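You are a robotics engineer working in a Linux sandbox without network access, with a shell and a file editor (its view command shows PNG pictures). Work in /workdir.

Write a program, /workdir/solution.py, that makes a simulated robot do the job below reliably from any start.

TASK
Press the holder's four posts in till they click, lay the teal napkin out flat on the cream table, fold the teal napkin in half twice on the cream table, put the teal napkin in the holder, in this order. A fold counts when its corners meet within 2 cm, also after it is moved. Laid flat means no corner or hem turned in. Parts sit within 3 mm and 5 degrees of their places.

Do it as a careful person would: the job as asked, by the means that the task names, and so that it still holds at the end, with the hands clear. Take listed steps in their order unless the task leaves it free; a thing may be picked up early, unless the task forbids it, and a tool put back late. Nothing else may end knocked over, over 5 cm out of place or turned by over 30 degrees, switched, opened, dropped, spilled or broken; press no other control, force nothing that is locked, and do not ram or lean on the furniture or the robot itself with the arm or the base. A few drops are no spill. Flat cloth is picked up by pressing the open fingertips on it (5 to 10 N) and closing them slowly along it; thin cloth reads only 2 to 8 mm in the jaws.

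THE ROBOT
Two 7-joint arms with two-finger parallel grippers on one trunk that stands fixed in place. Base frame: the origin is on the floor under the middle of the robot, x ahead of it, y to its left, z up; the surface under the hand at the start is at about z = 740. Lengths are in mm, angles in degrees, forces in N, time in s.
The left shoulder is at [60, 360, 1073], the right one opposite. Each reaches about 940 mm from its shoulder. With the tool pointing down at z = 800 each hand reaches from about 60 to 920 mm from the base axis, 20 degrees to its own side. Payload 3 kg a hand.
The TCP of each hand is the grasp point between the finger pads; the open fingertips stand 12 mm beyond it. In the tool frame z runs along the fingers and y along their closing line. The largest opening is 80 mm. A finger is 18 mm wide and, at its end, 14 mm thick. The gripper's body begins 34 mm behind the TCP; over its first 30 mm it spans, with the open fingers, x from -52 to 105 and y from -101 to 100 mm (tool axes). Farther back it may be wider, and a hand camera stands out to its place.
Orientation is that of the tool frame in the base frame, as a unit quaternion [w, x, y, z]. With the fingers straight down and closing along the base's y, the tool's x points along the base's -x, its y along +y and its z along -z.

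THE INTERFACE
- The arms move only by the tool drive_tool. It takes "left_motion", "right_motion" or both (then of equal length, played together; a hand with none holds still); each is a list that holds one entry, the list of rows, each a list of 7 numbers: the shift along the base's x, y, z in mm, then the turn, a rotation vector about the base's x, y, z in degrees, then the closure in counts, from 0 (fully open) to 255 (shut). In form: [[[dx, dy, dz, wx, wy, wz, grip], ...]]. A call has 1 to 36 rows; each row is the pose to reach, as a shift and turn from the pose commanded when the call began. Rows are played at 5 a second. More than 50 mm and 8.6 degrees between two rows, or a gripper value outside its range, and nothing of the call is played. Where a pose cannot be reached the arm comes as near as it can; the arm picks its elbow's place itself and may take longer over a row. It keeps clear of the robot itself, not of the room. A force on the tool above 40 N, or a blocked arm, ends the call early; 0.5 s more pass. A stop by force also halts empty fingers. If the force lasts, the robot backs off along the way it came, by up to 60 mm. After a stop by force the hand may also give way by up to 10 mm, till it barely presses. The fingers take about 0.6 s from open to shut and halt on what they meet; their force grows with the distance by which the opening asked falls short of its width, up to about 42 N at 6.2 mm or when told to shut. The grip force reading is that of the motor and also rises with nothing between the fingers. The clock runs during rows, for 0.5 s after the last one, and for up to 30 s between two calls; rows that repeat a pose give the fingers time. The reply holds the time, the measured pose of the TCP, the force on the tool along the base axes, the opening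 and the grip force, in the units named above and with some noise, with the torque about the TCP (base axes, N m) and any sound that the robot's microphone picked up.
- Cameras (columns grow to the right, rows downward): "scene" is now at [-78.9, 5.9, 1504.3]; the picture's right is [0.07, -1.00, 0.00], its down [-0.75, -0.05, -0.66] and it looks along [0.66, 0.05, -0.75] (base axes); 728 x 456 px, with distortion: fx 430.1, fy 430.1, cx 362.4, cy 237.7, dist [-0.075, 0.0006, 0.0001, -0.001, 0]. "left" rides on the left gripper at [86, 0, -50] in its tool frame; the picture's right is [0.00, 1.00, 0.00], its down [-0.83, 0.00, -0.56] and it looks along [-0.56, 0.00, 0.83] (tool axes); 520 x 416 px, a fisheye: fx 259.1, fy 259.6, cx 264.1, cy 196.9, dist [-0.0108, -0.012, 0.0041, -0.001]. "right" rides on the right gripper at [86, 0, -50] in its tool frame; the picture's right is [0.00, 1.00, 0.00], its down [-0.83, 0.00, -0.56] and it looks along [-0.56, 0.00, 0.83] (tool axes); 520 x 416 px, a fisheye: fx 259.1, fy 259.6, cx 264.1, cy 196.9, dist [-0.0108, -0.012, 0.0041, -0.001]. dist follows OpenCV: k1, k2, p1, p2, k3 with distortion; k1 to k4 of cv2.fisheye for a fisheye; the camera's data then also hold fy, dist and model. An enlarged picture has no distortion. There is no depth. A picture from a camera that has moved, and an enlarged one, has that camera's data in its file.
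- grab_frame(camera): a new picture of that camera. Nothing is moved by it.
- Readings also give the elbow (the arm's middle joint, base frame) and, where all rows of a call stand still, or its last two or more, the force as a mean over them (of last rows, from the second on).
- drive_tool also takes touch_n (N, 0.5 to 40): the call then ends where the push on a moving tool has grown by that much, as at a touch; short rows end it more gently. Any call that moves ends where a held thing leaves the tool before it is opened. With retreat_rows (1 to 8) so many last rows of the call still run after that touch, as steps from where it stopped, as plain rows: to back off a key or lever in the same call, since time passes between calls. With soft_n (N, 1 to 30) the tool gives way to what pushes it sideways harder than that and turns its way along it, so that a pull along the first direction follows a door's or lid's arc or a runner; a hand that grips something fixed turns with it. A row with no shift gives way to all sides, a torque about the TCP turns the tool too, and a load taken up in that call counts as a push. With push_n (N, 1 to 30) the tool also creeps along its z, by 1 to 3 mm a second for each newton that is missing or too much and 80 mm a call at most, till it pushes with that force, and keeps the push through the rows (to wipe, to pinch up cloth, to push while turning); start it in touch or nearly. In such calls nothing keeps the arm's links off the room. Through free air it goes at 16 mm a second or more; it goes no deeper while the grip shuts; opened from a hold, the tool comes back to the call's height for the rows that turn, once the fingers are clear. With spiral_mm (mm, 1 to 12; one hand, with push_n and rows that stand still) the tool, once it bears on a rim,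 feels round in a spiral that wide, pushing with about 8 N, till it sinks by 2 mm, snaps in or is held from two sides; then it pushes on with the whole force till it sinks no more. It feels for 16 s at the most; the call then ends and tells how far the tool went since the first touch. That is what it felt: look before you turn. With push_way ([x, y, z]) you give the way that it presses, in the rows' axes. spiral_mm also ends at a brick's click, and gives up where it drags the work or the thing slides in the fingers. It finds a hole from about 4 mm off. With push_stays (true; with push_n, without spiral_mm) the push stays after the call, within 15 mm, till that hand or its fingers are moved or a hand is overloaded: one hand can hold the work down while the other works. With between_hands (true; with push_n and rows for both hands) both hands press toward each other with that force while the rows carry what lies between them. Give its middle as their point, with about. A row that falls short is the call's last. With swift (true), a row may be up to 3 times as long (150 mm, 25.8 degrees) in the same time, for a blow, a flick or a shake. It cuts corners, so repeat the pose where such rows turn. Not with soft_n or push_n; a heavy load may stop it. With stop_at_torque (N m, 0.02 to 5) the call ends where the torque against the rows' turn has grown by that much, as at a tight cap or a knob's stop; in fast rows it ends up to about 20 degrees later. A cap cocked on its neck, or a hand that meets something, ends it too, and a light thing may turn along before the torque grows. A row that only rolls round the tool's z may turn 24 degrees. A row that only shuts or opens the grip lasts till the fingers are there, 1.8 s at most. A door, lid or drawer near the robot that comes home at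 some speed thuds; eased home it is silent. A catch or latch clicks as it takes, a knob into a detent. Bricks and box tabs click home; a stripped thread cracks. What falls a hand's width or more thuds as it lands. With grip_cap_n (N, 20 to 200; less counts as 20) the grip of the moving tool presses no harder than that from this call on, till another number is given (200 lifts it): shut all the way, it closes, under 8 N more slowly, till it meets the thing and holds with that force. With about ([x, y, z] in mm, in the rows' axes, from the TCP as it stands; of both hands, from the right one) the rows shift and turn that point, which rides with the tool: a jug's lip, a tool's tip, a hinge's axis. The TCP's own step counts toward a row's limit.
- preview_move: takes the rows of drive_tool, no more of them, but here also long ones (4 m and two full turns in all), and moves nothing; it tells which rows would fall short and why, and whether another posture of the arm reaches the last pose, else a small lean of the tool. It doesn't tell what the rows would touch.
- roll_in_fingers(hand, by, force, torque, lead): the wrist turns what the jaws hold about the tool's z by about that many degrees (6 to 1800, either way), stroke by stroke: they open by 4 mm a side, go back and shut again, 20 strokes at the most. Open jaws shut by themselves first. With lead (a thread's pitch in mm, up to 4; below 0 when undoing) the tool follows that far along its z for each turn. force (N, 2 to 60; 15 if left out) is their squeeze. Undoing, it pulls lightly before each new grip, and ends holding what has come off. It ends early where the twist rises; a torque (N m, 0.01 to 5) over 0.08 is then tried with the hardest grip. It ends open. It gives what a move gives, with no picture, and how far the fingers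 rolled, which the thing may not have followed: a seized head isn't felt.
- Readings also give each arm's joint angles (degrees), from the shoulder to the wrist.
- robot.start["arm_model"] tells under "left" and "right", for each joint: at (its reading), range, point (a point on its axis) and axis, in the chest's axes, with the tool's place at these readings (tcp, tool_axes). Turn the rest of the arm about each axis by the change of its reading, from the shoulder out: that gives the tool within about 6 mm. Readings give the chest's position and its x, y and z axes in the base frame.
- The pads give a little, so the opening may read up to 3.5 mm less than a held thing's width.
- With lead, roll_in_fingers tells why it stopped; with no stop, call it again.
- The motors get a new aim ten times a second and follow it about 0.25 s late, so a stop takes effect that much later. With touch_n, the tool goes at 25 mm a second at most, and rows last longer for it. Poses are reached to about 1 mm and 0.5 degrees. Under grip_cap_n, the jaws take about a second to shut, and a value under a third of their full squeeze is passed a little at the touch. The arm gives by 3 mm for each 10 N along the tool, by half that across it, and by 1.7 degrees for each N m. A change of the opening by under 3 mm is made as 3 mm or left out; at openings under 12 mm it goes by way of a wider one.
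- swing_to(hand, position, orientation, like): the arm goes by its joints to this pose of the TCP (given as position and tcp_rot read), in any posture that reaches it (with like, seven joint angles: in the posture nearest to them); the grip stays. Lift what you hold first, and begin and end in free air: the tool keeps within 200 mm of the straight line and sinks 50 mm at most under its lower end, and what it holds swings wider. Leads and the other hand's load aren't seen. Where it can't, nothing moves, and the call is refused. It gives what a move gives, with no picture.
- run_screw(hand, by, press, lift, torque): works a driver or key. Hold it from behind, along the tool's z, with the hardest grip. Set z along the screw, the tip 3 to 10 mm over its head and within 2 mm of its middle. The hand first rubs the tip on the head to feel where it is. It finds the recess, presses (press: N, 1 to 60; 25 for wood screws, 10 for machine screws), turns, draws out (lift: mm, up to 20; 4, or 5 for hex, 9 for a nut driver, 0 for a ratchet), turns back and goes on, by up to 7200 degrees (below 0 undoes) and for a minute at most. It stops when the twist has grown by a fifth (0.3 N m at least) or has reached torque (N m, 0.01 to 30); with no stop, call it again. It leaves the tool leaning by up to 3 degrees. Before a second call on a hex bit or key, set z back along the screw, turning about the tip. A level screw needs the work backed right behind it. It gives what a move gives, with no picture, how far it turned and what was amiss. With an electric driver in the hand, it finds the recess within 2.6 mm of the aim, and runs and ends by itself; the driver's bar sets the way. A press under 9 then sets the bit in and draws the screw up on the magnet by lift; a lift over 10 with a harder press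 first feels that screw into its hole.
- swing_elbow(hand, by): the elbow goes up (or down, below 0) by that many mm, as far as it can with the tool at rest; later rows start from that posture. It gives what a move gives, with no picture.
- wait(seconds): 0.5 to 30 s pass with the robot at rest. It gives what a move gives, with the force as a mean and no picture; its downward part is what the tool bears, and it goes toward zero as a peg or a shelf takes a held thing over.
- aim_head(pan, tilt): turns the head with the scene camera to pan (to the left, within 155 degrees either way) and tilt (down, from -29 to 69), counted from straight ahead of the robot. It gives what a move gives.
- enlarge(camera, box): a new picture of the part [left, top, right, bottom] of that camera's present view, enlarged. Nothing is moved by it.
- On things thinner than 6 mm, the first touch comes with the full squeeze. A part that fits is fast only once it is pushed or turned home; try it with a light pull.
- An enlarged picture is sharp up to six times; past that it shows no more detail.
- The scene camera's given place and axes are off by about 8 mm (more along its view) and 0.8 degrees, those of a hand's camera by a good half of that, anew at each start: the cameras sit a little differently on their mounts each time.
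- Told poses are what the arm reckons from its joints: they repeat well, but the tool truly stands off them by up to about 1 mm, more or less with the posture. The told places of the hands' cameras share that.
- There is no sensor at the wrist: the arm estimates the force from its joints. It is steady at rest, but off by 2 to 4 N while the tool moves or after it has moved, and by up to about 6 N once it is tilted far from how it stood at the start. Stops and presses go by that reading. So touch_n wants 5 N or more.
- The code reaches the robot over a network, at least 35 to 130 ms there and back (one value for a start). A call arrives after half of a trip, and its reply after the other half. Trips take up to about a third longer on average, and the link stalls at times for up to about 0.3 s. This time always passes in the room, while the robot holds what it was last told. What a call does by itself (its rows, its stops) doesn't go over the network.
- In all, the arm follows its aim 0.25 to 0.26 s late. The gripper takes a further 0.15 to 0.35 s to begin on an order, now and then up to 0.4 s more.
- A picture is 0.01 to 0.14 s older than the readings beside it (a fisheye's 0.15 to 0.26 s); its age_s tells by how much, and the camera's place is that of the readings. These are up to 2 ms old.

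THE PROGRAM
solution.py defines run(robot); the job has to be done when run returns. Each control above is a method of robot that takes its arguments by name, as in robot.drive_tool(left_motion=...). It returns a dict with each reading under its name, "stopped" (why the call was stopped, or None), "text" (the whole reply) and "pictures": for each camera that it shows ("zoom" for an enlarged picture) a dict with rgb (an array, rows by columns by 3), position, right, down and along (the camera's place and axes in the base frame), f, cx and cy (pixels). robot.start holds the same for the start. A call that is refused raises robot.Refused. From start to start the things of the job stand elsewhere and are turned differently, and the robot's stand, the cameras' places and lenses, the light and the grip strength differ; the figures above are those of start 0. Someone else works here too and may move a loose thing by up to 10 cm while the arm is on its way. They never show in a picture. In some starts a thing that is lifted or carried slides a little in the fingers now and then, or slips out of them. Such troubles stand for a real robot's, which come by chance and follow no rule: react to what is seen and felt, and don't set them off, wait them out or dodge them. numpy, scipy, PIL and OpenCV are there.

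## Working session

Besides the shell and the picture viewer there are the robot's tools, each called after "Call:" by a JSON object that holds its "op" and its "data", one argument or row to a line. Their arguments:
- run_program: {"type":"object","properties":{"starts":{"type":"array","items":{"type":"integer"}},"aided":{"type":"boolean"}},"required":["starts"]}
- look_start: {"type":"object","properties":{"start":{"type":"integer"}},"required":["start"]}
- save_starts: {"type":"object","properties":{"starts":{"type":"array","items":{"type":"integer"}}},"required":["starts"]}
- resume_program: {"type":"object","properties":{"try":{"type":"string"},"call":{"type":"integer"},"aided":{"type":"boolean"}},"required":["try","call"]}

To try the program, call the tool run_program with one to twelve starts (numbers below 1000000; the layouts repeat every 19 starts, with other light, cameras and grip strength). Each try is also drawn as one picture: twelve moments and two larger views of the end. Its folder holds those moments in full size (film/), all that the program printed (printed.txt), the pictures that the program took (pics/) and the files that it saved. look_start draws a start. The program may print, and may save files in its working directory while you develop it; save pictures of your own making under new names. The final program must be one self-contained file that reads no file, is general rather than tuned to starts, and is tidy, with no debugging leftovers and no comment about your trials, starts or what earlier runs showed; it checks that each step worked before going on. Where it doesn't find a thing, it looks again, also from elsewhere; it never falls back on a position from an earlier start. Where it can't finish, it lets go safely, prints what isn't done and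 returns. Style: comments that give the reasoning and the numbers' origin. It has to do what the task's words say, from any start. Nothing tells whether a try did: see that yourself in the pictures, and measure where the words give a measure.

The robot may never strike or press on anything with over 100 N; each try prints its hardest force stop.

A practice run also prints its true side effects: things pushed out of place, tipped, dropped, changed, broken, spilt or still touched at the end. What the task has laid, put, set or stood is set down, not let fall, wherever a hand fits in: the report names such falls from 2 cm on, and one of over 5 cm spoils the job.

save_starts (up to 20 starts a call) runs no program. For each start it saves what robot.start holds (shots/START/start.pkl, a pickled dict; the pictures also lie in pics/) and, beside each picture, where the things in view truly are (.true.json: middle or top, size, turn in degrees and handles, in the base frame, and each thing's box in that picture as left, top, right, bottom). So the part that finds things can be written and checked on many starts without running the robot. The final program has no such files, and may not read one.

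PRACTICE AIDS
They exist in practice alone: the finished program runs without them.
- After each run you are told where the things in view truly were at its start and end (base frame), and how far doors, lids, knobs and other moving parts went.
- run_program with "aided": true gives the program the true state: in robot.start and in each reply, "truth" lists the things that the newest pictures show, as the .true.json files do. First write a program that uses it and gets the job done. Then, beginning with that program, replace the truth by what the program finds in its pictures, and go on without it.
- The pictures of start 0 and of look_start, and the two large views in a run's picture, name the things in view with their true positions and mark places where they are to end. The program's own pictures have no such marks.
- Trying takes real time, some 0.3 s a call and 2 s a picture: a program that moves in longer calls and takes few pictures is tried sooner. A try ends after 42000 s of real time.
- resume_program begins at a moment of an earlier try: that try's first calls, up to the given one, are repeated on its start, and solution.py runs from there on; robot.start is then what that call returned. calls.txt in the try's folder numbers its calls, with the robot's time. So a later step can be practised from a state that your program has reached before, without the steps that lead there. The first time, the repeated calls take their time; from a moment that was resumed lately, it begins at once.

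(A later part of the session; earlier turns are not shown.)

```bash
cd /workdir; cat src/g_napkin.py
```

```text
# ---- Steps 2 to 4: the napkin ----

STRETCHES = (420.0, 380.0, 340.0)   # corners are held about 320 apart along a hem, 450 across the middle
MARGIN = 10.0           # the first fold leaves so much of the lower half bare, for a hand to take it by
SLANT = -55.0           # the way in which the first fold is laid; both arms still reach round it
TEAL_AREA = (NAPKIN - LINE) ** 2
POINTED = 46.0          # 14 mm behind its tip an open corner is 30 to 39 wide, one that is turned in over 50
WHOLE = 0.765           # a flat cell's share is 0.9, and 0.8 with a low ridge; a pleat or a hem turned in leaves less
MEET = 19.0             # the task allows 20 mm between a fold's corners
PATIENCE = 5400.0       # seconds; laying flat and folding take about ten minutes, so this allows for eight attempts
NEAREST_X = 310.0       # the hands fold up no closer to the trunk
LEFTMOST_LANE = 165.0   # farther left the arms come too close as they turn the napkin
LOW_REACH = 810.0       # from the shoulder, with as much lean as keeps the hand's camera off the table
# By what the napkin is held: how far it then trails, how deep it hangs, and (way to go, height) at the end of laying it.
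LANDING = ((55, 32), (22, 9), (0, 8))
LAYS = {"tip": (440.0, 415.0, LANDING), "tips": (345.0, 318.0, LANDING), "hem": (370.0, 336.0, ((70, 50), (0, 30)))}
# A brisk start, as (way gone, height over the hem's touch) row by row. The cloth swings back by some 30 degrees
# in a quarter of its period of 1 s; coming down so, even a creased hem trails and does not tuck under.
FLING = np.array([(0, 10), (145, -10), (243, -118), (320, -200)])
OVERHANG = 70.0         # three times as deep as a tuck; from about 130 on the napkin would slide off the table
# Laying down the strip that hangs doubled, as (way to go, height, lean). Its halves spread like a tent;
# fingers that point back take the front one behind the vertical, so that it trails too.
# At a slope of 31 degrees the corners are dragged, also over the holder's edge, and none tucks under.
DOUBLED_LAY = ((251, 205, -40), (251, 175, -40), (221, 157, -40), (135, 106, -40), (67, 53, -40), (43, 33, -29),
               (20, 15, -18), (0, 11, -12))
CREASE_SPOT = np.array([80.0, 8.0])     # hands that stop here on the holder leave the napkin in its middle
CARRY_HEIGHT = 245.0    # the doubled strip then hangs 25 mm over the posts


class Napkin:
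    """Lays the napkin flat, folds it twice and puts it in the holder."""

    def __init__(self, room):
        self.room, self.rig, self.hands = room, room.rig, Hands(room)
        self.near, self.far = room.table[0] + np.array([-0.5, 0.5]) * TABLE_SIZE[0]
        self.hem_x = max(self.near + 30, 430.0)     # from a near hem that lies here the left hand can lift it high
        self.laid = None    # where the hands last let go, and the way they were going
        self.tried = []     # (hand, place) of the pinches made so far
        self.chance = np.random.default_rng(0)

    @property
    def spot(self):
        """Where the first fold is made: as far out as the right arm and the far wall allow, so the wrists are well bent."""
        y, (x0, y0, _) = np.clip(self.room.table[1] + 45, 78, 150), SHOULDER["right"]
        return np.array([min(self.room.table[0] + 35, x0 + math.sqrt(735.0 ** 2 - (y - y0) ** 2)), y])

    def clear_lane(self):
        """Slides the holder to the table's right edge; the work is done between it and the block."""
        room = self.room
        room.slide_holder(np.array([750.0, room.table[1] - TABLE_SIZE[1] / 2 + 142,
                                    90 * round(room.holder[2] / 90)]), 15.0, 8.0)
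        room.refind_block()
        right = placed(rectangle(HOLDER_SIDE, HOLDER_SIDE), room.holder)[:, 1].max()
        left = placed(rectangle(*BLOCK_SIZE), room.block)[:, 1].min()
        room.lane = min(right + 280, max((right + left) / 2, left - 225), LEFTMOST_LANE)
        log("lane", round(self.room.lane), "near", round(self.near), "between", round(right), round(left)); dump_state(room)  # DEV

    def see(self, level=TABLE_Z + 2, away=HANDS):
        """The napkin's outline from the head, which turns if it has to search; those hands get out of its way."""
        room = self.room
        room.park(away)
        for aim in HEAD_AIMS:
            view, cream = room.look_from(aim), room.cream["scene"]
            rough = Outline(view, cream, room.table, level)
            if rough.found:
                low, high = rough.points.min(0) - 60, rough.points.max(0) + 60
                view = self.rig.enlarge(view, [(x, y, level) for x in (low[0], high[0]) for y in (low[1], high[1])])
                outline = Outline(view, cream, room.table, level)
                if outline.found:
                    tag = __import__("sys")._getframe(1).f_code.co_name; keep(room, tag, view); log("SEE", tag, "#%d" % (len(SAVED) - 1), outline.box.round(), round(outline.length), round(outline.width), "fill", round(outline.fill, 3), "cell", np.sort(outline.quarter_shares()).round(2).tolist(), "area", round(outline.area / 1000), "C", sum(t.true for t in outline.tips), told(self.rig), "t", round(self.rig.now["time_s"]))  # DEV
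                    return outline
        raise Trouble("the napkin is not to be seen")

    def sight(self, outline, pinches, poses):
        """Hovers, and returns each hand's view and the shift that it calls for; None if that fails."""
        if not self.hands.hover(pinches, poses):
            log("  hover failed", self.hands.poses())  # DEV
            return None
        views, shifts = {}, {}
        for hand, pinch in pinches.items():
            view, cream = self.room.look(hand), self.room.cream[hand]
            shift, agreement = outline.shift_to(view, cream, pinch.place)
            keep(self.room, "hover", view, hand); log("  shift", hand, shift, round(agreement, 2))  # DEV
            if agreement < 0.3:     # it has been moved; flat cloth in its place scores 0.8 and more, a heap 0.5
                return None
            found = pinch.corner and find_corner(view, cream, pinch.corner[0] + shift, *pinch.corner[1:], 26.0)
            if pinch.corner: log("  end", hand, found and found[0] - pinch.corner[0], found and near_truth(self.rig, found[0], *pinch.corner[1:]))  # DEV
            if found:
                shift = found[0] - pinch.corner[0] + shortfall(view, cream, found[0], *pinch.corner[1:])
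                log("  tip", hand, near_truth(self.rig, pinch.corner[0] + shift, *pinch.corner[1:]))  # DEV
            views[hand], shifts[hand] = view, shift
        return views, shifts

    def lay_way(self, hold, end, ahead, grip):
        """The way that lays the hanging cloth down behind the hands, which stop at `end`.

        Where there is room, they go farther than it is long, which draws it straight.
        """
        (length, hang, last), angle = LAYS[grip], wrap(angle_of(ahead), 180)
        for lead in (140, 110, 80, 55, 30, 10, -15, -30)[0 if hold.gap else 3:]:
            start = end - (length + lead) * ahead
            if start[0] > NEAREST_X and self.hands.passable([hold.poses(start, TOUCH_Z + hang + 35, angle)]):
                break
        first = FLING * [min(1.0, (length + lead - 80) / FLING[-1, 0]), 1] if hold.gap else ((0, 5), (lead + 25, -55))
        marks = [(length + lead - gone, hang + z) for gone, z in ((0, 35), *first)] + list(last)
        return [hold.poses(end - back * ahead, TOUCH_Z + z, angle) for back, z in marks]

    # -- laying it flat --

    def is_pointed(self, place, out, brush=False):
        """Whether a hand sees the corner near that place lie open; if it may, it brushes a blunt one and looks again."""
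        room = self.room
        for brushed in (not brush, True):
            stroke = self.hands.stroke(place, out)
            if stroke is None:
                log("  no stroke", place)  # DEV
                break
            hand, lookout, way = stroke
            room.park([OTHER[hand]])
            room.travel(hand, lookout, rest=1)
            view = room.look(hand)
            found = find_tip(view, room.cream[hand], place, out)
            keep(room, "corner", view, hand); log("  corner", hand, place.astype(int), found and (found[0].astype(int), found[1]), corner_truth(self.rig, view, place))  # DEV
            if found is None:
                break
            way, place = [pose.moved(at(found[0] - place, 0)) for pose in way], found[0]
            if found[1] < POINTED:
                return True
            way[0] = way[0].moved(at(-np.clip(found[1] - 60, 0, 60) / 2 * out, 0))      # a flap is half as long as it is wide
            if brushed or not all(room.clear(hand, pose, 0.0) for pose in way):
                break
            room.travel(hand, way[0].at_height(TRAVEL_Z))
            self.hands.brush(hand, way)
        return False

    def trailed(self, place):
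        """How far behind the hands a place lay when they last let go."""
        return 0.0 if self.laid is None else (self.laid[0] - place) @ self.laid[1]

    def slide(self, outline, *legs):
        """Slides the lying napkin through each leg's stops (x, y, angle of the hands); returns its outline then, or None."""
        hands, ways = self.hands, [self.hands.glide_way(leg) for leg in legs]
        self.room.park()
        if not (all(ways) and hands.passable(sum(ways, [])) and self.rig.can_follow(hands.approach(ways[0][0]) + sum(ways, []))):
            log("  no glide", legs, [bool(w) for w in ways])  # DEV
            return None
        if self.sight(outline, {hand: Pinch(pose.p[:2], pose.yaw, GLIDE_JAWS) for hand, pose in ways[0][0].items()}, ways[0][0]):
            self.laid = None
            for way in ways:
                hands.glide(way)
            return self.see()
        return None

    def scrape(self, outline):
        """Hangs the near hem over the table's edge and draws it back, which opens whatever is tucked under there.

        The fingers stand near the hem that leads, for cloth pleats if more than about 130 mm of it is pushed.
        """
        (right, _), (far_right, _), (far_left, _), (left, _) = outline.corners()
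        hem, angle = (left.place + right.place) / 2, wrap(angle_of(left.place - right.place) - 90)
        depth, lane = dist(hem, (far_left.place + far_right.place) / 2) - 100, self.room.lane
        log(" scrape")  # DEV
        return self.slide(outline, [(*(hem + 125 * heading(angle)), angle), (self.near - OVERHANG + 125, lane, 0)],
                          [(self.near - OVERHANG + depth, lane, 0), (self.hem_x + depth, lane, 0)])

    def turn(self, outline, way):
        """Turns the napkin by a quarter, with the fingers on a diagonal, which keeps it square."""
        start, x, y = wrap(outline.box[2], 90) - 45 * way, self.hem_x + NAPKIN / 2, self.room.lane - 10
        log(" turn", way)  # DEV
        return self.slide(outline, [(*outline.box[:2], start), (x, y, 0), (x, y, 45 * way)])

    def square_up(self, outline):
        """Slides the napkin to where both hands can best take its near hem."""
        angle, x = wrap(outline.box[2], 90), self.hem_x + NAPKIN / 2 + 10
        lead = 80 * np.sign(x - outline.box[0])
        log(" square up")  # DEV
        self.slide(outline, [(*(outline.box[:2] + lead * heading(angle)), angle), (x + lead, self.room.lane, 0)])

    def mend(self, outline, doubtful):
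        """Opens those of its four corners that are doubtful, with their hems; returns the outline, or None if that fails."""
        def is_sound(k, brush=False):
            tip, out = outline.corners()[k]
            whole = outline.quarter_shares()[k] > WHOLE
            log("  quarter", k, round(outline.quarter_shares()[k], 2))  # DEV
            return (whole or brush) and self.is_pointed(tip.place, out, brush) and (whole or self.see().quarter_shares()[k] > WHOLE)

        flawed, scraped = [doubt and not is_sound(k) for k, doubt in enumerate(doubtful)], [False] * 4
        while outline and any(flawed):
            # Hem k ends at corner k: the near one, the right one and so on. Of equal needs, the least turn wins.
            needs = {k: int(flawed[k - 1]) + int(flawed[k]) for k in (0, 3, 1, 2) if not scraped[k]}
            if not any(needs.values()):
                return None
            hem = max(needs, key=needs.get)
            if hem == 0:
                # The brush is for what is turned in on top; it comes second, as it would set the crease of a tuck.
                outline, scraped[0] = self.scrape(outline), True
                for k in (0, 3):
                    flawed[k] = bool(outline) and flawed[k] and not is_sound(k, True)
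            else:
                way = -1 if hem == 1 else 1
                outline, flawed, scraped = self.turn(outline, way), list(np.roll(flawed, way)), list(np.roll(scraped, way))
        return outline and self.see()

    def lay_flat(self):
        """Takes the napkin up and lays it down till it lies flat, and returns its outline."""
        grip, narrow = None, 0
        while self.rig.now["time_s"] < PATIENCE:
            outline = self.see()
            nearly = grip == "hem" or min(outline.quarter_shares()) > 0.83 and outline.area > 0.96 * TEAL_AREA
            if outline.area > 0.78 * TEAL_AREA and outline.fill > 0.85:
                # Corners that were held by their tips are left ridged; the next hold, by a hem, sees to those.
                mended = self.mend(outline, [nearly or self.trailed(tip.place) > 190 for tip, _ in outline.corners()])
                outline = mended or self.see()
                if nearly and mended and min(outline.quarter_shares()) > WHOLE and outline.area > 0.95 * TEAL_AREA:
                    log('FLAT')  # DEV
                    return outline
            # A side that is rolled in only drops open when the napkin hangs from the other one; that is turned to the front.
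            narrow = narrow + 1 if outline.fill > 0.8 and 0.6 < outline.area / TEAL_AREA < 0.84 else 0
            if narrow == 2:
                way = 1 if sum(tip.out[1] for tip in outline.tips if tip.true) > 0 else -1
                outline, narrow = self.turn(outline, way) or self.see(), 0
            for _, grip, pinches, way in self.moves(outline):
                if self.spread(outline, grip, pinches, way):
                    break
            else:
                raise Trouble("no part of the napkin can be reached")
        raise Trouble("the napkin would not lie flat")

    def tip_worth(self, tip):
        """How likely a tip is one of the napkin's corners; they hang lowest, so they trail when it is laid down."""
        return ((3.0 if tip.true else np.interp(tip.opening, (60, 100, 140), (1.6, 1.0, 0.2)))
                + np.interp(self.trailed(tip.place), (70, 220), (0, 2)))

    def pair_worth(self, outline, a, b):
        """How likely two tips are the ends of one hem; from those the napkin hangs flat."""
        span, line = dist(a.place, b.place), unit(b.place - a.place)
        worth = self.tip_worth(a) + self.tip_worth(b) + np.interp(span, (150, 340, 390, 430), (0, 1.5, 1.5, -3))
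< truncated lines 238-286 >
...lant, so that it and the corner that trails each come to lie on one hand's side.
        ahead, middle = heading(130) if grip == "tip" else way * heading(0), np.array([600.0, lane])

        def end(hold):
            if way < 0:
                return np.array([self.hem_x + 20 * (grip != "hem"), lane + 160 * (grip == "tip")])
            reach = SHOULDER["right"][0] + math.sqrt(LOW_REACH ** 2 - (lane - hold.gap / 2 - SHOULDER["right"][1]) ** 2)
            return np.array([min(reach, max(815, self.near + 400), self.far - 125), lane])

        def lift(hold):
            return hold.lift_way(middle, high)

        def lay(hold, gap=0.0):
            hold.gap = hold.gap and max(hold.gap, gap)
            return [hold.poses(middle, high)] + self.lay_way(hold, end(hold), ahead, grip)

        poses = hands.plan(pinches, lambda hold: lift(hold) + lay(hold, STRETCHES[-1] if grip == "tips" else 295))
        if poses is None:
            return False
        log(" move", grip, way, {h: p.place.astype(int) for h, p in pinches.items()})  # DEV
        self.tried += [(hand, pinch.place) for hand, pinch in pinches.items()]
        sights = self.sight(outline, pinches, poses)
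        if sights is None:
            return True
        poses = shifted(poses, sights[1])
        hands.pinch(poses)
        for hand, pose in poses.items():
            deeper = pose.moved(at(12 * unit(outline.middle - pose.p[:2]), 0))
            if not hands.holds(hand) and pinches[hand].free and self.room.clear(hand, deeper, 56.0):
                hands.pinch({hand: deeper}, 56.0)
        if all(map(hands.holds, poses)) and hands.carry(lift(Hold(hands.poses())), 200) and hands.untwist():
            if grip == "tips":
                hands.draw_taut(next((gap for gap in STRETCHES if hands.passable(lay(Hold(hands.poses()), gap))), 320), 8.0)
            else:
                hands.draw_taut(Hold(hands.poses()).gap + 40, 3.0)
            log("  hang", round(Hold(hands.poses()).gap), [self.rig.width(h) for h in poses])  # DEV
            self.laid, down = (end(Hold(hands.poses())), ahead), lay(Hold(hands.poses()))
            if grip == "tip":
                hands.carry(down[1:2], 150, rest=4) and hands.carry(down[2:], 150)
            elif hands.carry(down[1:2], 150) and hands.fling(down[2:6]) and hands.carry(down[6:], 150) and grip == "hem":
                hands.iron_out()
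                return True
        hands.let_go()
        return True

    # -- folding --

    def take(self, poses, patch=None):
        """Pinches, and lets go again unless all hold and the left hand sees that patch of table bared of every layer."""
        hands = self.hands
        held = hands.pinch(poses)
        probe(hands, "held")  # DEV
        if held and patch is not None:
            hands.shift(40 * UP, speed=100, rest=1)
            view = self.room.look("left")
            left_behind = teal_in(view, self.room.cream["left"], patch).mean()
            keep(self.room, "behind", view, "left"); SAVED[-1]["patch"] = patch; log("  left behind", round(left_behind, 2))  # DEV
            held = left_behind < 0.2 and self.rig.width("left") > TWO_LAYERS
        if not held:
            hands.unpinch(poses)
        return held

    def take_hem(self, outline, route):
        """Takes up the near hem by its corners, if a route then leads on; True if both hands hold."""
        out, reach = outline.side(180)
        along = {hand: SIDE[hand] * left_of(out) for hand in HANDS}
        pinches = {hand: hem_pinch(outline.box[:2] + reach * out - NAPKIN / 2 * along[hand], -out, along[hand]) for hand in HANDS}
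        poses = self.hands.plan(pinches, route)
        sights = self.sight(outline, pinches, poses) if poses else self.square_up(outline)
        if not sights: log("  no edge", poses, {h: self.hands.stances(h, p) for h, p in pinches.items()})  # DEV
        return sights and self.take(shifted(poses, sights[1]))

    def take_middle(self, outline, route):
        """Takes up both layers of the strip along the line that halves it; True if both hands hold."""
        ahead, line = heading(outline.box[2]), heading(outline.box[2] + 90)
        rim = outline.box[:2] + outline.width / 2 * line
        pinches = crease_pinches(rim, ahead)
        poses = self.hands.plan(pinches, route)
        sights = poses and self.sight(outline, pinches, poses)
        if not sights:
            log("  no middle", poses)  # DEV
            return False
        views, shifts = sights

        def edge(hand, guess, inward):
            return find_edge(views[hand], self.room.cream[hand], guess, inward)

        across = edge("left", rim, -line)
        across = (shifts["left"] @ line if across is None else -across) * line
        for hand, depth in (("left", 45), ("right", 140)):
            rear, front = (edge(hand, rim - depth * line - way * NAPKIN / 2 * ahead, way * ahead) for way in (1, -1))
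            shifts[hand] = across + (shifts[hand] @ ahead if rear is None or front is None else (rear - front) / 2) * ahead
        C = corners(self.rig); log("  middle", C is not None and ((C[:, :2] - rim - shifts["left"]) @ np.array([ahead, line]).T).round().astype(int).tolist())  # DEV
        return self.take(shifted(poses, shifts), level_grid(rim + across, -line, ahead, (28, 48), (-8, 8)))

    def arc(self, hold, hem, ahead, foot):
        """The last quarter of a fold, up to 30 mm over the lower half, which lies `ahead` of its hem.

        The fingertips are to land `foot` short of that hem, and keep inside the circle that would draw the cloth taut.
        """
        marks = [[NAPKIN / 2, 4] + (NAPKIN / 2 - foot - slack) * heading(turn)
                 for turn, slack in ((102, 26), (119, 26), (135, 22), (151, 12), (164, 10))] + [(foot, 30)]
        return [hold.poses(hem + s * ahead, TOUCH_Z + z, wrap(angle_of(ahead), 180)) for s, z in marks]

    def fold_over(self, way, hem, ahead, foot):
        """Goes that way and on along the arc; True if the hands still hold at its end.

        The hands' cameras see where the lower half's corners have come to lie, and the arc is set by that.
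        """
        hands, hold = self.hands, Hold(self.hands.poses())
        for part, speed in ((slice(0, 3), 140), (slice(3, 4), 100), (slice(4, 5), 70)):
            if not hands.carry(way + self.arc(hold, hem, ahead, foot)[part], speed, rest=2):
                return False
            way, line, middles = [], left_of(ahead), {}
            for hand in HANDS:
                view, out = self.room.look(hand), SIDE[hand] * line
                found = find_corner(view, self.room.cream[hand], hem + NAPKIN / 2 * out, ahead, -out, 50.0)
                keep(self.room, "arc", view, hand); log("  lying", hand, found and ((found[0] - NAPKIN / 2 * out - hem) @ np.array([ahead, line]).T, near_truth(self.rig, found[0], ahead, -out)))  # DEV
                if found is not None:
                    middles[hand] = found[0] - NAPKIN / 2 * out
            if len(middles) == 2:
                # The ends are a side apart along the line, so what they differ by square to it is the hem's turn.
                ahead = unit(ahead - line * ((middles["left"] - middles["right"]) @ ahead) / NAPKIN)
            hem = np.mean(list(middles.values()), 0) if middles else hem
        return hands.carry(self.arc(hold, hem, ahead, foot)[5:], 70)

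    def fold_first(self, outline):
        """Lifts the napkin by its near hem, lays its lower half down aslant, and comes back over that.

        Aslant, because the hands can't stand behind each other as close as the second fold would need.
        """
        hands, ahead, foot = self.hands, heading(SLANT), HEM_INSET + MARGIN
        hem, hang = self.spot - NAPKIN / 4 * ahead, LAYS["hem"][1]

        def lead(hold):
            return next((s for s in (-140, -120, -100) if hold.poses(hem + s * ahead, TOUCH_Z + hang + 35, SLANT)), -80)

        def run_up(hold):   # more than half is laid down; rolling that back keeps the upper half taut
            marks = [*FLING[:3] + [lead(hold), hang], (NAPKIN / 2 + 38, NAPKIN / 2 - 62)]
            return [hold.poses(hem + s * ahead, TOUCH_Z + z, SLANT) for s, z in marks]

        def lift(hold):
            return hold.lift_way(hem + lead(hold) * ahead, TOUCH_Z + hang + 35, SLANT)

        def route(hold):    # the cameras have to be on the side of the lower hem
            return max(map(abs, hold.yaws.values())) < 45 and lift(hold) + run_up(hold) + self.arc(hold, hem, ahead, foot)

        if self.take_hem(outline, route):
            if hands.carry(lift(Hold(hands.poses())), 180) and hands.untwist():
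                hands.draw_taut(Hold(hands.poses()).gap + 40, 3.0)
                probe(hands, "hang"); self.ids = held_ids(hands)  # DEV
                way = run_up(Hold(hands.poses()))
                if hands.fling(way[:3]) and self.fold_over(way[3:], hem, ahead, foot):
                    hands.iron_out()
                    return
            hands.let_go()

    def fold_second(self, outline):
        """Lifts the strip by its middle, so that it hangs doubled, and lays it down; True if the hands hold it then.

        An end of two layers could only be taken by a deep loop, which would leave its corners creased.
        """
        hands, end = self.hands, np.array([636.0, self.room.lane - 5])

        def lay(hold):
            return [hold.poses(end - [back, 0], TOUCH_Z + z, 0, lean) for back, z, lean in DOUBLED_LAY]

        def lift(hold):
            return hold.lift_way(end - [130, 0], TOUCH_Z + DOUBLED_LAY[0][1])

        if self.take_middle(outline, lambda hold: lift(hold) + lay(hold) + self.loading_way(hold)):
            hold = Hold(hands.poses())
            if hands.carry(lift(hold) + lay(hold)[:1], 120, rest=4) and hands.carry(lay(hold)[1:], 90):
                probe(hands, "down")  # DEV
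                return True
            hands.let_go()
        return False

    def meets(self, camera, place, out):
        """Whether that camera sees the layers' corners meet near a place."""
        level = self.room.level_at(place)
        window = [at(p, level) for p in placed(rectangle(135, 135) - 25, (*place, angle_of(out) - 45))]
        view = self.rig.enlarge(self.room.look(camera), window, camera)
        keep(self.room, "match", view, camera); SAVED[-1].update(place=place, out=out, level=level, ids=self.ids); log("  match", camera, round(min(corner_spread(view, self.room.cream[camera], place, out, level), 999)), "true", true_spread(self, place))  # DEV
        return corner_spread(view, self.room.cream[camera], place, out, level) < MEET

    def corners_meet(self, place, out):
        """The same, seen from straight above if a hand gets there."""
        hand, lookout = self.hands.lookout(place, out) or (None, None)
        self.room.park([other for other in HANDS if other != hand])
        if hand:
            self.room.travel(hand, lookout, opening=0.0, rest=1)
        return self.meets(hand or "scene", place, out)

    def is_halved(self, outline):
        """Whether the napkin lies as a strip with its corners together. Its outline leaves out the pale borders."""
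        return (abs(outline.length - (NAPKIN - LINE / 2)) < 25 and abs(outline.width - (NAPKIN - LINE) / 2) < 15 and outline.fill > 0.87
                and all(self.corners_meet(*outline.corner(SLANT + 180 + turn)) for turn in (-45, 45)))

    @staticmethod
    def is_quartered(outline, fill):
        """Whether an outline is a quarter's, give or take the margin and the standing crease, and fills so much of its box."""
        return outline.length < NAPKIN / 2 + 26 and outline.width > NAPKIN / 2 - 21 and outline.fill > fill

    # -- into the holder --

    def fetch_holder(self):
        """Slides the holder to the right of the strip; turned so, both hands reach all of it there."""
        room = self.room
        room.slide_holder(np.array([578.0, room.table[1] - TABLE_SIZE[1] / 2 + 217,
                                    30 + 90 * round((room.holder[2] - 15) / 90)]), 9.0, 5.0)

    def loading_way(self, hold):
        place, angle = self.room.holder[:2], wrap(self.room.holder[2], 90)
        return [hold.poses(placed(CREASE_SPOT - [back, 0], (*place, angle)), HOLDER_Z + TIP + z, angle, lean)
                for back, z, lean in ((251, CARRY_HEIGHT, -40), *DOUBLED_LAY[1:])]

    def load(self):
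        """Checks the folded napkin as it lies free in the parted jaws, takes it again and lays it between the posts.

        The fingers stay at its crease, since from a fresh pinch of four layers the inner ones would slip.
        """
        hands = self.hands
        hands.loosen()
        probe(hands, "loose")  # DEV
        outline = self.see(away=())
        gaps(self.rig, "fold_second", heading(0))  # DEV
        if self.is_quartered(outline, 0.75) and self.meets("scene", *outline.corner(135)) and hands.tighten():
            hold = Hold(hands.poses())
            way = [hold.poses(hold.middle - [130, 0], HOLDER_Z + TIP + CARRY_HEIGHT)] + self.loading_way(hold)
            if hands.carry(way[:2], 120, rest=4):
                probe(hands, "hang")  # DEV
                hands.carry(way[2:], 90)
            probe(hands, "down")  # DEV
        hands.let_go()

    def is_loaded(self, outline):
        """Whether the napkin lies inside the posts, still folded."""
        return (np.abs(own_places(outline.points, self.room.holder)).max() < HOLES.max() and self.is_quartered(outline, 0.85)
                and self.corners_meet(*outline.corner(wrap(self.room.holder[2], 90) + 135)))

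    def fold_and_load(self, outline):
        """From the flat napkin on; True if it is seen to lie folded between the posts at the end."""
        for _ in range(3):
            if outline.area > 0.92 * TEAL_AREA:     # it stays flat if it has not been got hold of
                self.fold_first(outline)
                outline = self.see()
                gaps(self.rig, "fold_first", heading(outline.box[2]))  # DEV
        for _ in range(3):
            if not self.is_halved(outline):
                return False
            self.fetch_holder()
            if self.fold_second(self.see()):
                self.load()
                outline = self.see(HOLDER_Z + 4)
                gaps(self.rig, "loaded", heading(30))  # DEV
                return self.is_loaded(outline)
            outline = self.see()
        return False

    def run(self):
        """Where a step has failed its check, it all begins again with laying the napkin flat."""
        while self.rig.now["time_s"] < PATIENCE:
            self.clear_lane()
            if self.fold_and_load(self.lay_flat()):
                return
            outline = self.see()
            if self.room.level_at(outline.middle) > TABLE_Z:
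                self.hands.heap_aside(outline, [])
        raise Trouble("the napkin is not folded and in the holder")
```

```bash
cd /workdir; cut -c1-260 runs/163_start153/log.txt | head -120
```

```text
   table [696.   34.    0.5] 0.52
   holder [ 666.7 -159.6  -42.9] 0.73 [67 67 67 67]
   holder [ 666.3 -160.9  -43. ] 0.74 [67 67 67 67]
   holder [ 648.7 -173.1  -43.2] 0.8 [13 67 67 49]
   holder [ 648.7 -173.1  -43.2] 0.8 [13 67 67 49]
   holder [ 646.2 -164.   -43.3] 0.84 [67 67  3  4]
   holder [ 646.2 -164.   -43.3] 0.84 [67 67  3  4]
   holder [ 655.6 -161.4  -43. ] 0.84 [67 12  0 67]
   holder [ 655.6 -161.4  -43. ] 0.84 [67 12  0 67]
   holder [ 643.5 -183.5  -43.9] 0.54 [58 67  0  0]
   holder [ 643.5 -183.5  -43.9] 0.54 [58 67  0  0]
   holder [ 650.1 -171.3  -44.4] 0.52 [ 0  0 67 67]
   holder [ 650.1 -171.3  -44.4] 0.52 [ 0  0 67 67]
   holder [ 651.4 -174.1  -44.3] 0.65 [67  0  0 67]
   holder [ 651.4 -174.1  -44.3] 0.65 [67  0  0 67]
   mounts {'left': array([-0.3,  0.4,  0.8,  0.8,  0.4, -3.3]), 'right': array([-0.5, -0.3, -0. ,  6.4, -1.2, 18.9]), 'scene': array([-0.2,  0.7,  0.8, -2.9,  2.9,  1.2])} rms 0.47 n 25 holder [ 652.6 -169.1  -44.1]
   table [676.   22.   -0.5] 0.66
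   holder [ 653.3 -167.7  -44. ] 0.79 [67 67 67 67]
   block [504.8 400.1 -13.1] [50  5 50  9]
   block [504.8 400.1 -13.1] [50  6 50 10]
   post [578.4 383.6] score [0.76, 0.81]
  grip left <[578.4 383.6 785. ] yaw -13 lean [ 0. -0.]> w 14.0 t 48.7
  seat offset [-0.1  0. ]
  aim left [564.9 -85.2] [-0.1  0. ] False [([565.0, -85.0, 838.0], 0, -130.0)] <[564.9 -85.  844.2] yaw -41 lean [ 0.2 -0.1]>
  peck <[564.9 -85.2 799. ] yaw -41 lean [-0.  0.]> [565.1 -85.3 790. ] [1.6 0.  0.9] t 63.1
  push 12 <[565.2 -85.4 785.4] yaw -41 lean [-0.4  0.3]> [-3.6  3.2 11.6] t 64.6
      stop: stopped in row 1 (left hand): the force on the tool changed by as much as was asked; the commanded pose now li {'left': <[565.1 -85.  826.9] yaw -41 lean [ 0.2 -0.1]>}
      heard snap 72.6
  push 30 <[566.2 -86.7 825.6] yaw -41 lean [ 0.6 -0.2]> [-7.7  7.1 30.4] t 72.6
   holder [ 653.4 -167.6  -44.1] 0.79 [66 67 67 67]
  slide: holder [ 653.4 -167.6  -44.1] goal [521.  -43.  -44.1] [([653.0, -169.0, 749.0], 0, 137.0)] t 80.0
   post [563.2 -86.2] score [0.72, 0.82]
  grip right <[563.2 -86.2 792. ] yaw 29 lean [0. 0.]> w 14.0 t 92.8
    slid <[566.5 -83.5 792. ] yaw 29 lean [0. 0.]> <[434.2  41.3 792. ] yaw 29 lean [0. 0.]> [ 2.4 -1.6 -1.2] [0.09, 0.21, 0.06]
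   holder [525.3 -41.2 -45.3] 0.46 [67 67 54 67]
  slide: holder [525.3 -41.2 -45.3] goal [521.  -43.  -44.1] [([523.0, -43.0, 749.0], 0, 136.0)] t 103.4
   block [504.6 400.4 -13.1] [49  9 40  9]
   block [504.6 400.4 -13.1] [50  9 40 10]
   post [529.7 394.2] score [0.73, 0.81]
  grip left <[529.7 394.2 785. ] yaw -13 lean [ 0. -0.]> w 14.0 t 114.9
  seat offset [-0.1 -0.3]
  aim left [ 610.4 -128.4] [-0.1 -0.3] False [([610.0, -128.0, 837.0], 1, -131.0)] <[ 610.2 -128.1  843.6] yaw -42 lean [-0.1 -0.2]>
  peck <[ 610.1 -128.6  799. ] yaw -42 lean [ 0.1 -0. ]> [ 610.  -128.7  790.5] [ 1.4 -1.   1.4] t 131.5
  push 12 <[ 610.4 -129.   786.7] yaw -41 lean [-0.2  0.2]> [-2.9  3.5 12. ] t 133.0
      stop: stopped in row 1 (left hand): the force on the tool changed by as much as was asked; the commanded pose now li {'left': <[ 610.4 -129.4  826.8] yaw -41 lean [-0.1  0. ]>}
      heard snap 141.2
  push 30 <[ 612.4 -130.9  825.6] yaw -41 lean [ 0.4 -0.3]> [-4.   2.2 29.8] t 141.2
   block [504.5 399.7 -13.3] [49  9 27  9]
   block [504.5 399.7 -13.3] [49  9 27  9]
   post [480.9 405. ] score [0.74, 0.79]
  grip left <[480.9 405.  785. ] yaw -3 lean [ 0. -0.]> w 13.6 t 162.0
  seat offset [-0.5 -0.1]
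  aim left [608.6  44.3] [-0.5 -0.1] False [([609.0, 45.0, 836.0], 0, -131.0)] <[608.9  44.8 843.4] yaw -30 lean [ 0.4 -0.3]>
  peck <[608.2  44.4 799. ] yaw -30 lean [ 0.1 -0.1]> [608.4  43.9 798.4] [-2.7  0.1  8.7] t 177.2
  peck <[606.8  45.1 798.4] yaw -30 lean [ 0.1 -0.1]> [607.7  44.5 798.4] [ 2.  -2.8  6.7] t 182.6
  peck <[609.5  43.7 798.4] yaw -30 lean [ 0.1 -0.1]> [609.6  44.  799.4] [-3.2  2.4 11.9] t 187.0
  peck <[608.8  45.5 798.4] yaw -30 lean [ 0.1 -0.1]> [608.5  45.  798.5] [-3.4 -0.9 10.4] t 191.5
  peck <[607.5  43.3 798.4] yaw -30 lean [ 0.1 -0.1]> [608.1  43.7 798.4] [-3.5  0.8 10.8] t 195.9
  peck <[605.5  45.9 798.4] yaw -30 lean [ 0.1 -0.1]> [605.8  45.5 799.8] [-3.8  2.1 13.1] t 201.8
  peck <[610.8  42.9 798.4] yaw -30 lean [ 0.1 -0.1]> [611.6  42.4 798.9] [-1.6  1.2 10.1] t 207.5
  peck <[461. 202. 781.] yaw -22 lean [-0.2  0.1]> [461.6 202.  781.7] [-2.3  2.4 13.1] t 217.4
   post [462.  201.5] score [0.72, 0.77]
  grip left <[462.  201.5 782. ] yaw -22 lean [ 0. -0.]> w 13.6 t 231.4
  aim left [610.3  43.1] [-0.3  0. ] True [([610.0, 43.0, 836.0], 0, -131.0)] <[610.6  43.5 843.5] yaw 60 lean [0. 0.]>
  peck <[610.1  43.2 799. ] yaw -30 lean [-0.1  0.1]> [610.3  43.3 790.1] [ 0.9 -2.1  2.8] t 261.2
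  push 12 <[610.7  43.3 787.4] yaw -30 lean [-0.4  0.3]> [-3.5  2.6 12.2] t 262.8
      stop: stopped in row 1 (left hand): the force on the tool changed by as much as was asked; the commanded pose now li {'left': <[610.5  43.6 826.8] yaw -30 lean [ 0.3 -0.1]>}
      heard snap 271.8
  push 30 <[612.   42.5 825.4] yaw -30 lean [ 0.2 -0.1]> [-9.3  4.6 30.4] t 271.8
   block [504.6 399.7 -13.3] [50  9 17  9]
   block [504.6 399.7 -13.3] [50  9 17  9]
   post [431.8 415.7] score [0.75, 0.79]
  grip left <[431.8 415.7 785. ] yaw -3 lean [ 0. -0.]> w 13.6 t 288.7
  seat offset [ 0. -0.]
      heard thud 293.9
      stop: stopped in row 10 (left hand): the held thing left the tool; the commanded pose is now the measured one {'left': <[436.1 100.7 889.8] yaw -32 lean [-0.  -0.1]>}
      heard thud 296.6
  aim left [ 438.2 -129.7] [ 0. -0.] False [] <[ 434.9 -128.6  843.7] yaw -52 lean [ 0.1 -0.1]>
   holder [526.4 -41.6 -45.6] 0.44 [67 63 46 67]
   bar [736. -34.  30.] 0.0
   bar [790.  486.   37.5] 0.01
   bar [652.  296.   82.5] 0.2
   bar [648. -88.  45.] 0.49
   lying [ 640.4 -114.3  222. ] 0.37 crease 4.6 1.2 yellow -0.14
   post [617.  -60.8] score [0.34, 0.39]
   upright [617.  -60.8] 0.34 -0.17
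   lying [621.7 -53.7 218. ] 0.28 crease 4.8 2.5 yellow -0.06
   post [614.7 -58.5] score [0.35, 0.41]
   upright [614.7 -58.5] 0.35 -0.18
   post [615.  -58.7] score [0.35, 0.41]
   upright [615.  -58.7] 0.35 -0.16
  examine [648. -88.  45.] [(np.float64(0.0), True, array([621.7, -53.7, 218. ]), 758.0)] [([610.0, 44.0, 779.0], 0, 139.0), ([610.0, -129.0, 779.0], 0, -130.0), ([437.0, 43.0, 779.0], 0, -132.0)]
   bar [636.  -70.   52.5] 0.55
   lying [655.2 -95.5  53.5] 0.21 crease 0.9 1.0 yellow -0.02
   post [606.4 -30.2] score [0.34, 0.35]
   upright [606.4 -30.2] 0.34 0.01
   lying [608.2 -35.  235.5] 0.33 crease 9.1 1.5 yellow -0.16
   post [596.1 -39.2] score [0.4, 0.47]
   upright [596.1 -39.2] 0.4 -0.14
   post [595.9 -41.2] score [0.42, 0.46]
   upright [595.9 -41.2] 0.42 0.08
  examine [636.  -70.   52.5] [(np.float64(0.0), True, array([608.2, -35. , 235.5]), 758.0)] [([610.0, 44.0, 779.0], 0, 139.0), ([610.0, -129.0, 779.0], 0, -130.0), ([437.0, 43.0, 779.0], 0, -132.0)]
   bar [620.  -46.   67.5] 0.62
   lying [598.6 -36.3 262.5] 0.17 crease 1.3 1.2 yellow -0.16
   post [614.2 -72.3] score [0.19, 0.14]
   upright [614.2 -72.3] 0.19 -0.02
   lying [640.1 -75.4 250.5] 0.19 crease 1.4 0.8 yellow -0.02
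   post [607.2 -54.2] score [0.2, 0.16]
   upright [607.2 -54.2] 0.2 -0.04
   post [607.5 -65.4] score [0.19, 0.15]
   upright [607.5 -65.4] 0.19 -0.03
  examine [620.  -46.   67.5] [(np.float64(0.0), True, array([640.1, -75.4, 250.5]), 758.0)] [([610.0, 44.0, 779.0], 0, 139.0), ([610.0, -129.0, 779.0], 0, -130.0), ([437.0, 43.0, 779.0], 0, -132.0)]
   bar [648.  -6.  90.] 0.53
   lying [661.6 -21.1 272. ] 0.11 crease 0.6 0.5 yellow -0.05
   post [641.3 -51.4] score [0.11, 0.08]
   upright [641.3 -51.4] 0.11 -0.07
   lying [666.3 -34.8 278. ] 0.21 crease 0.7 0.5 yellow -0.04
   post [632.8 -43.4] score [0.09, 0.07]
   upright [632.8 -43.4] 0.09 -0.07
   post [635.5 -52.4] score [0.14, 0.11]
```

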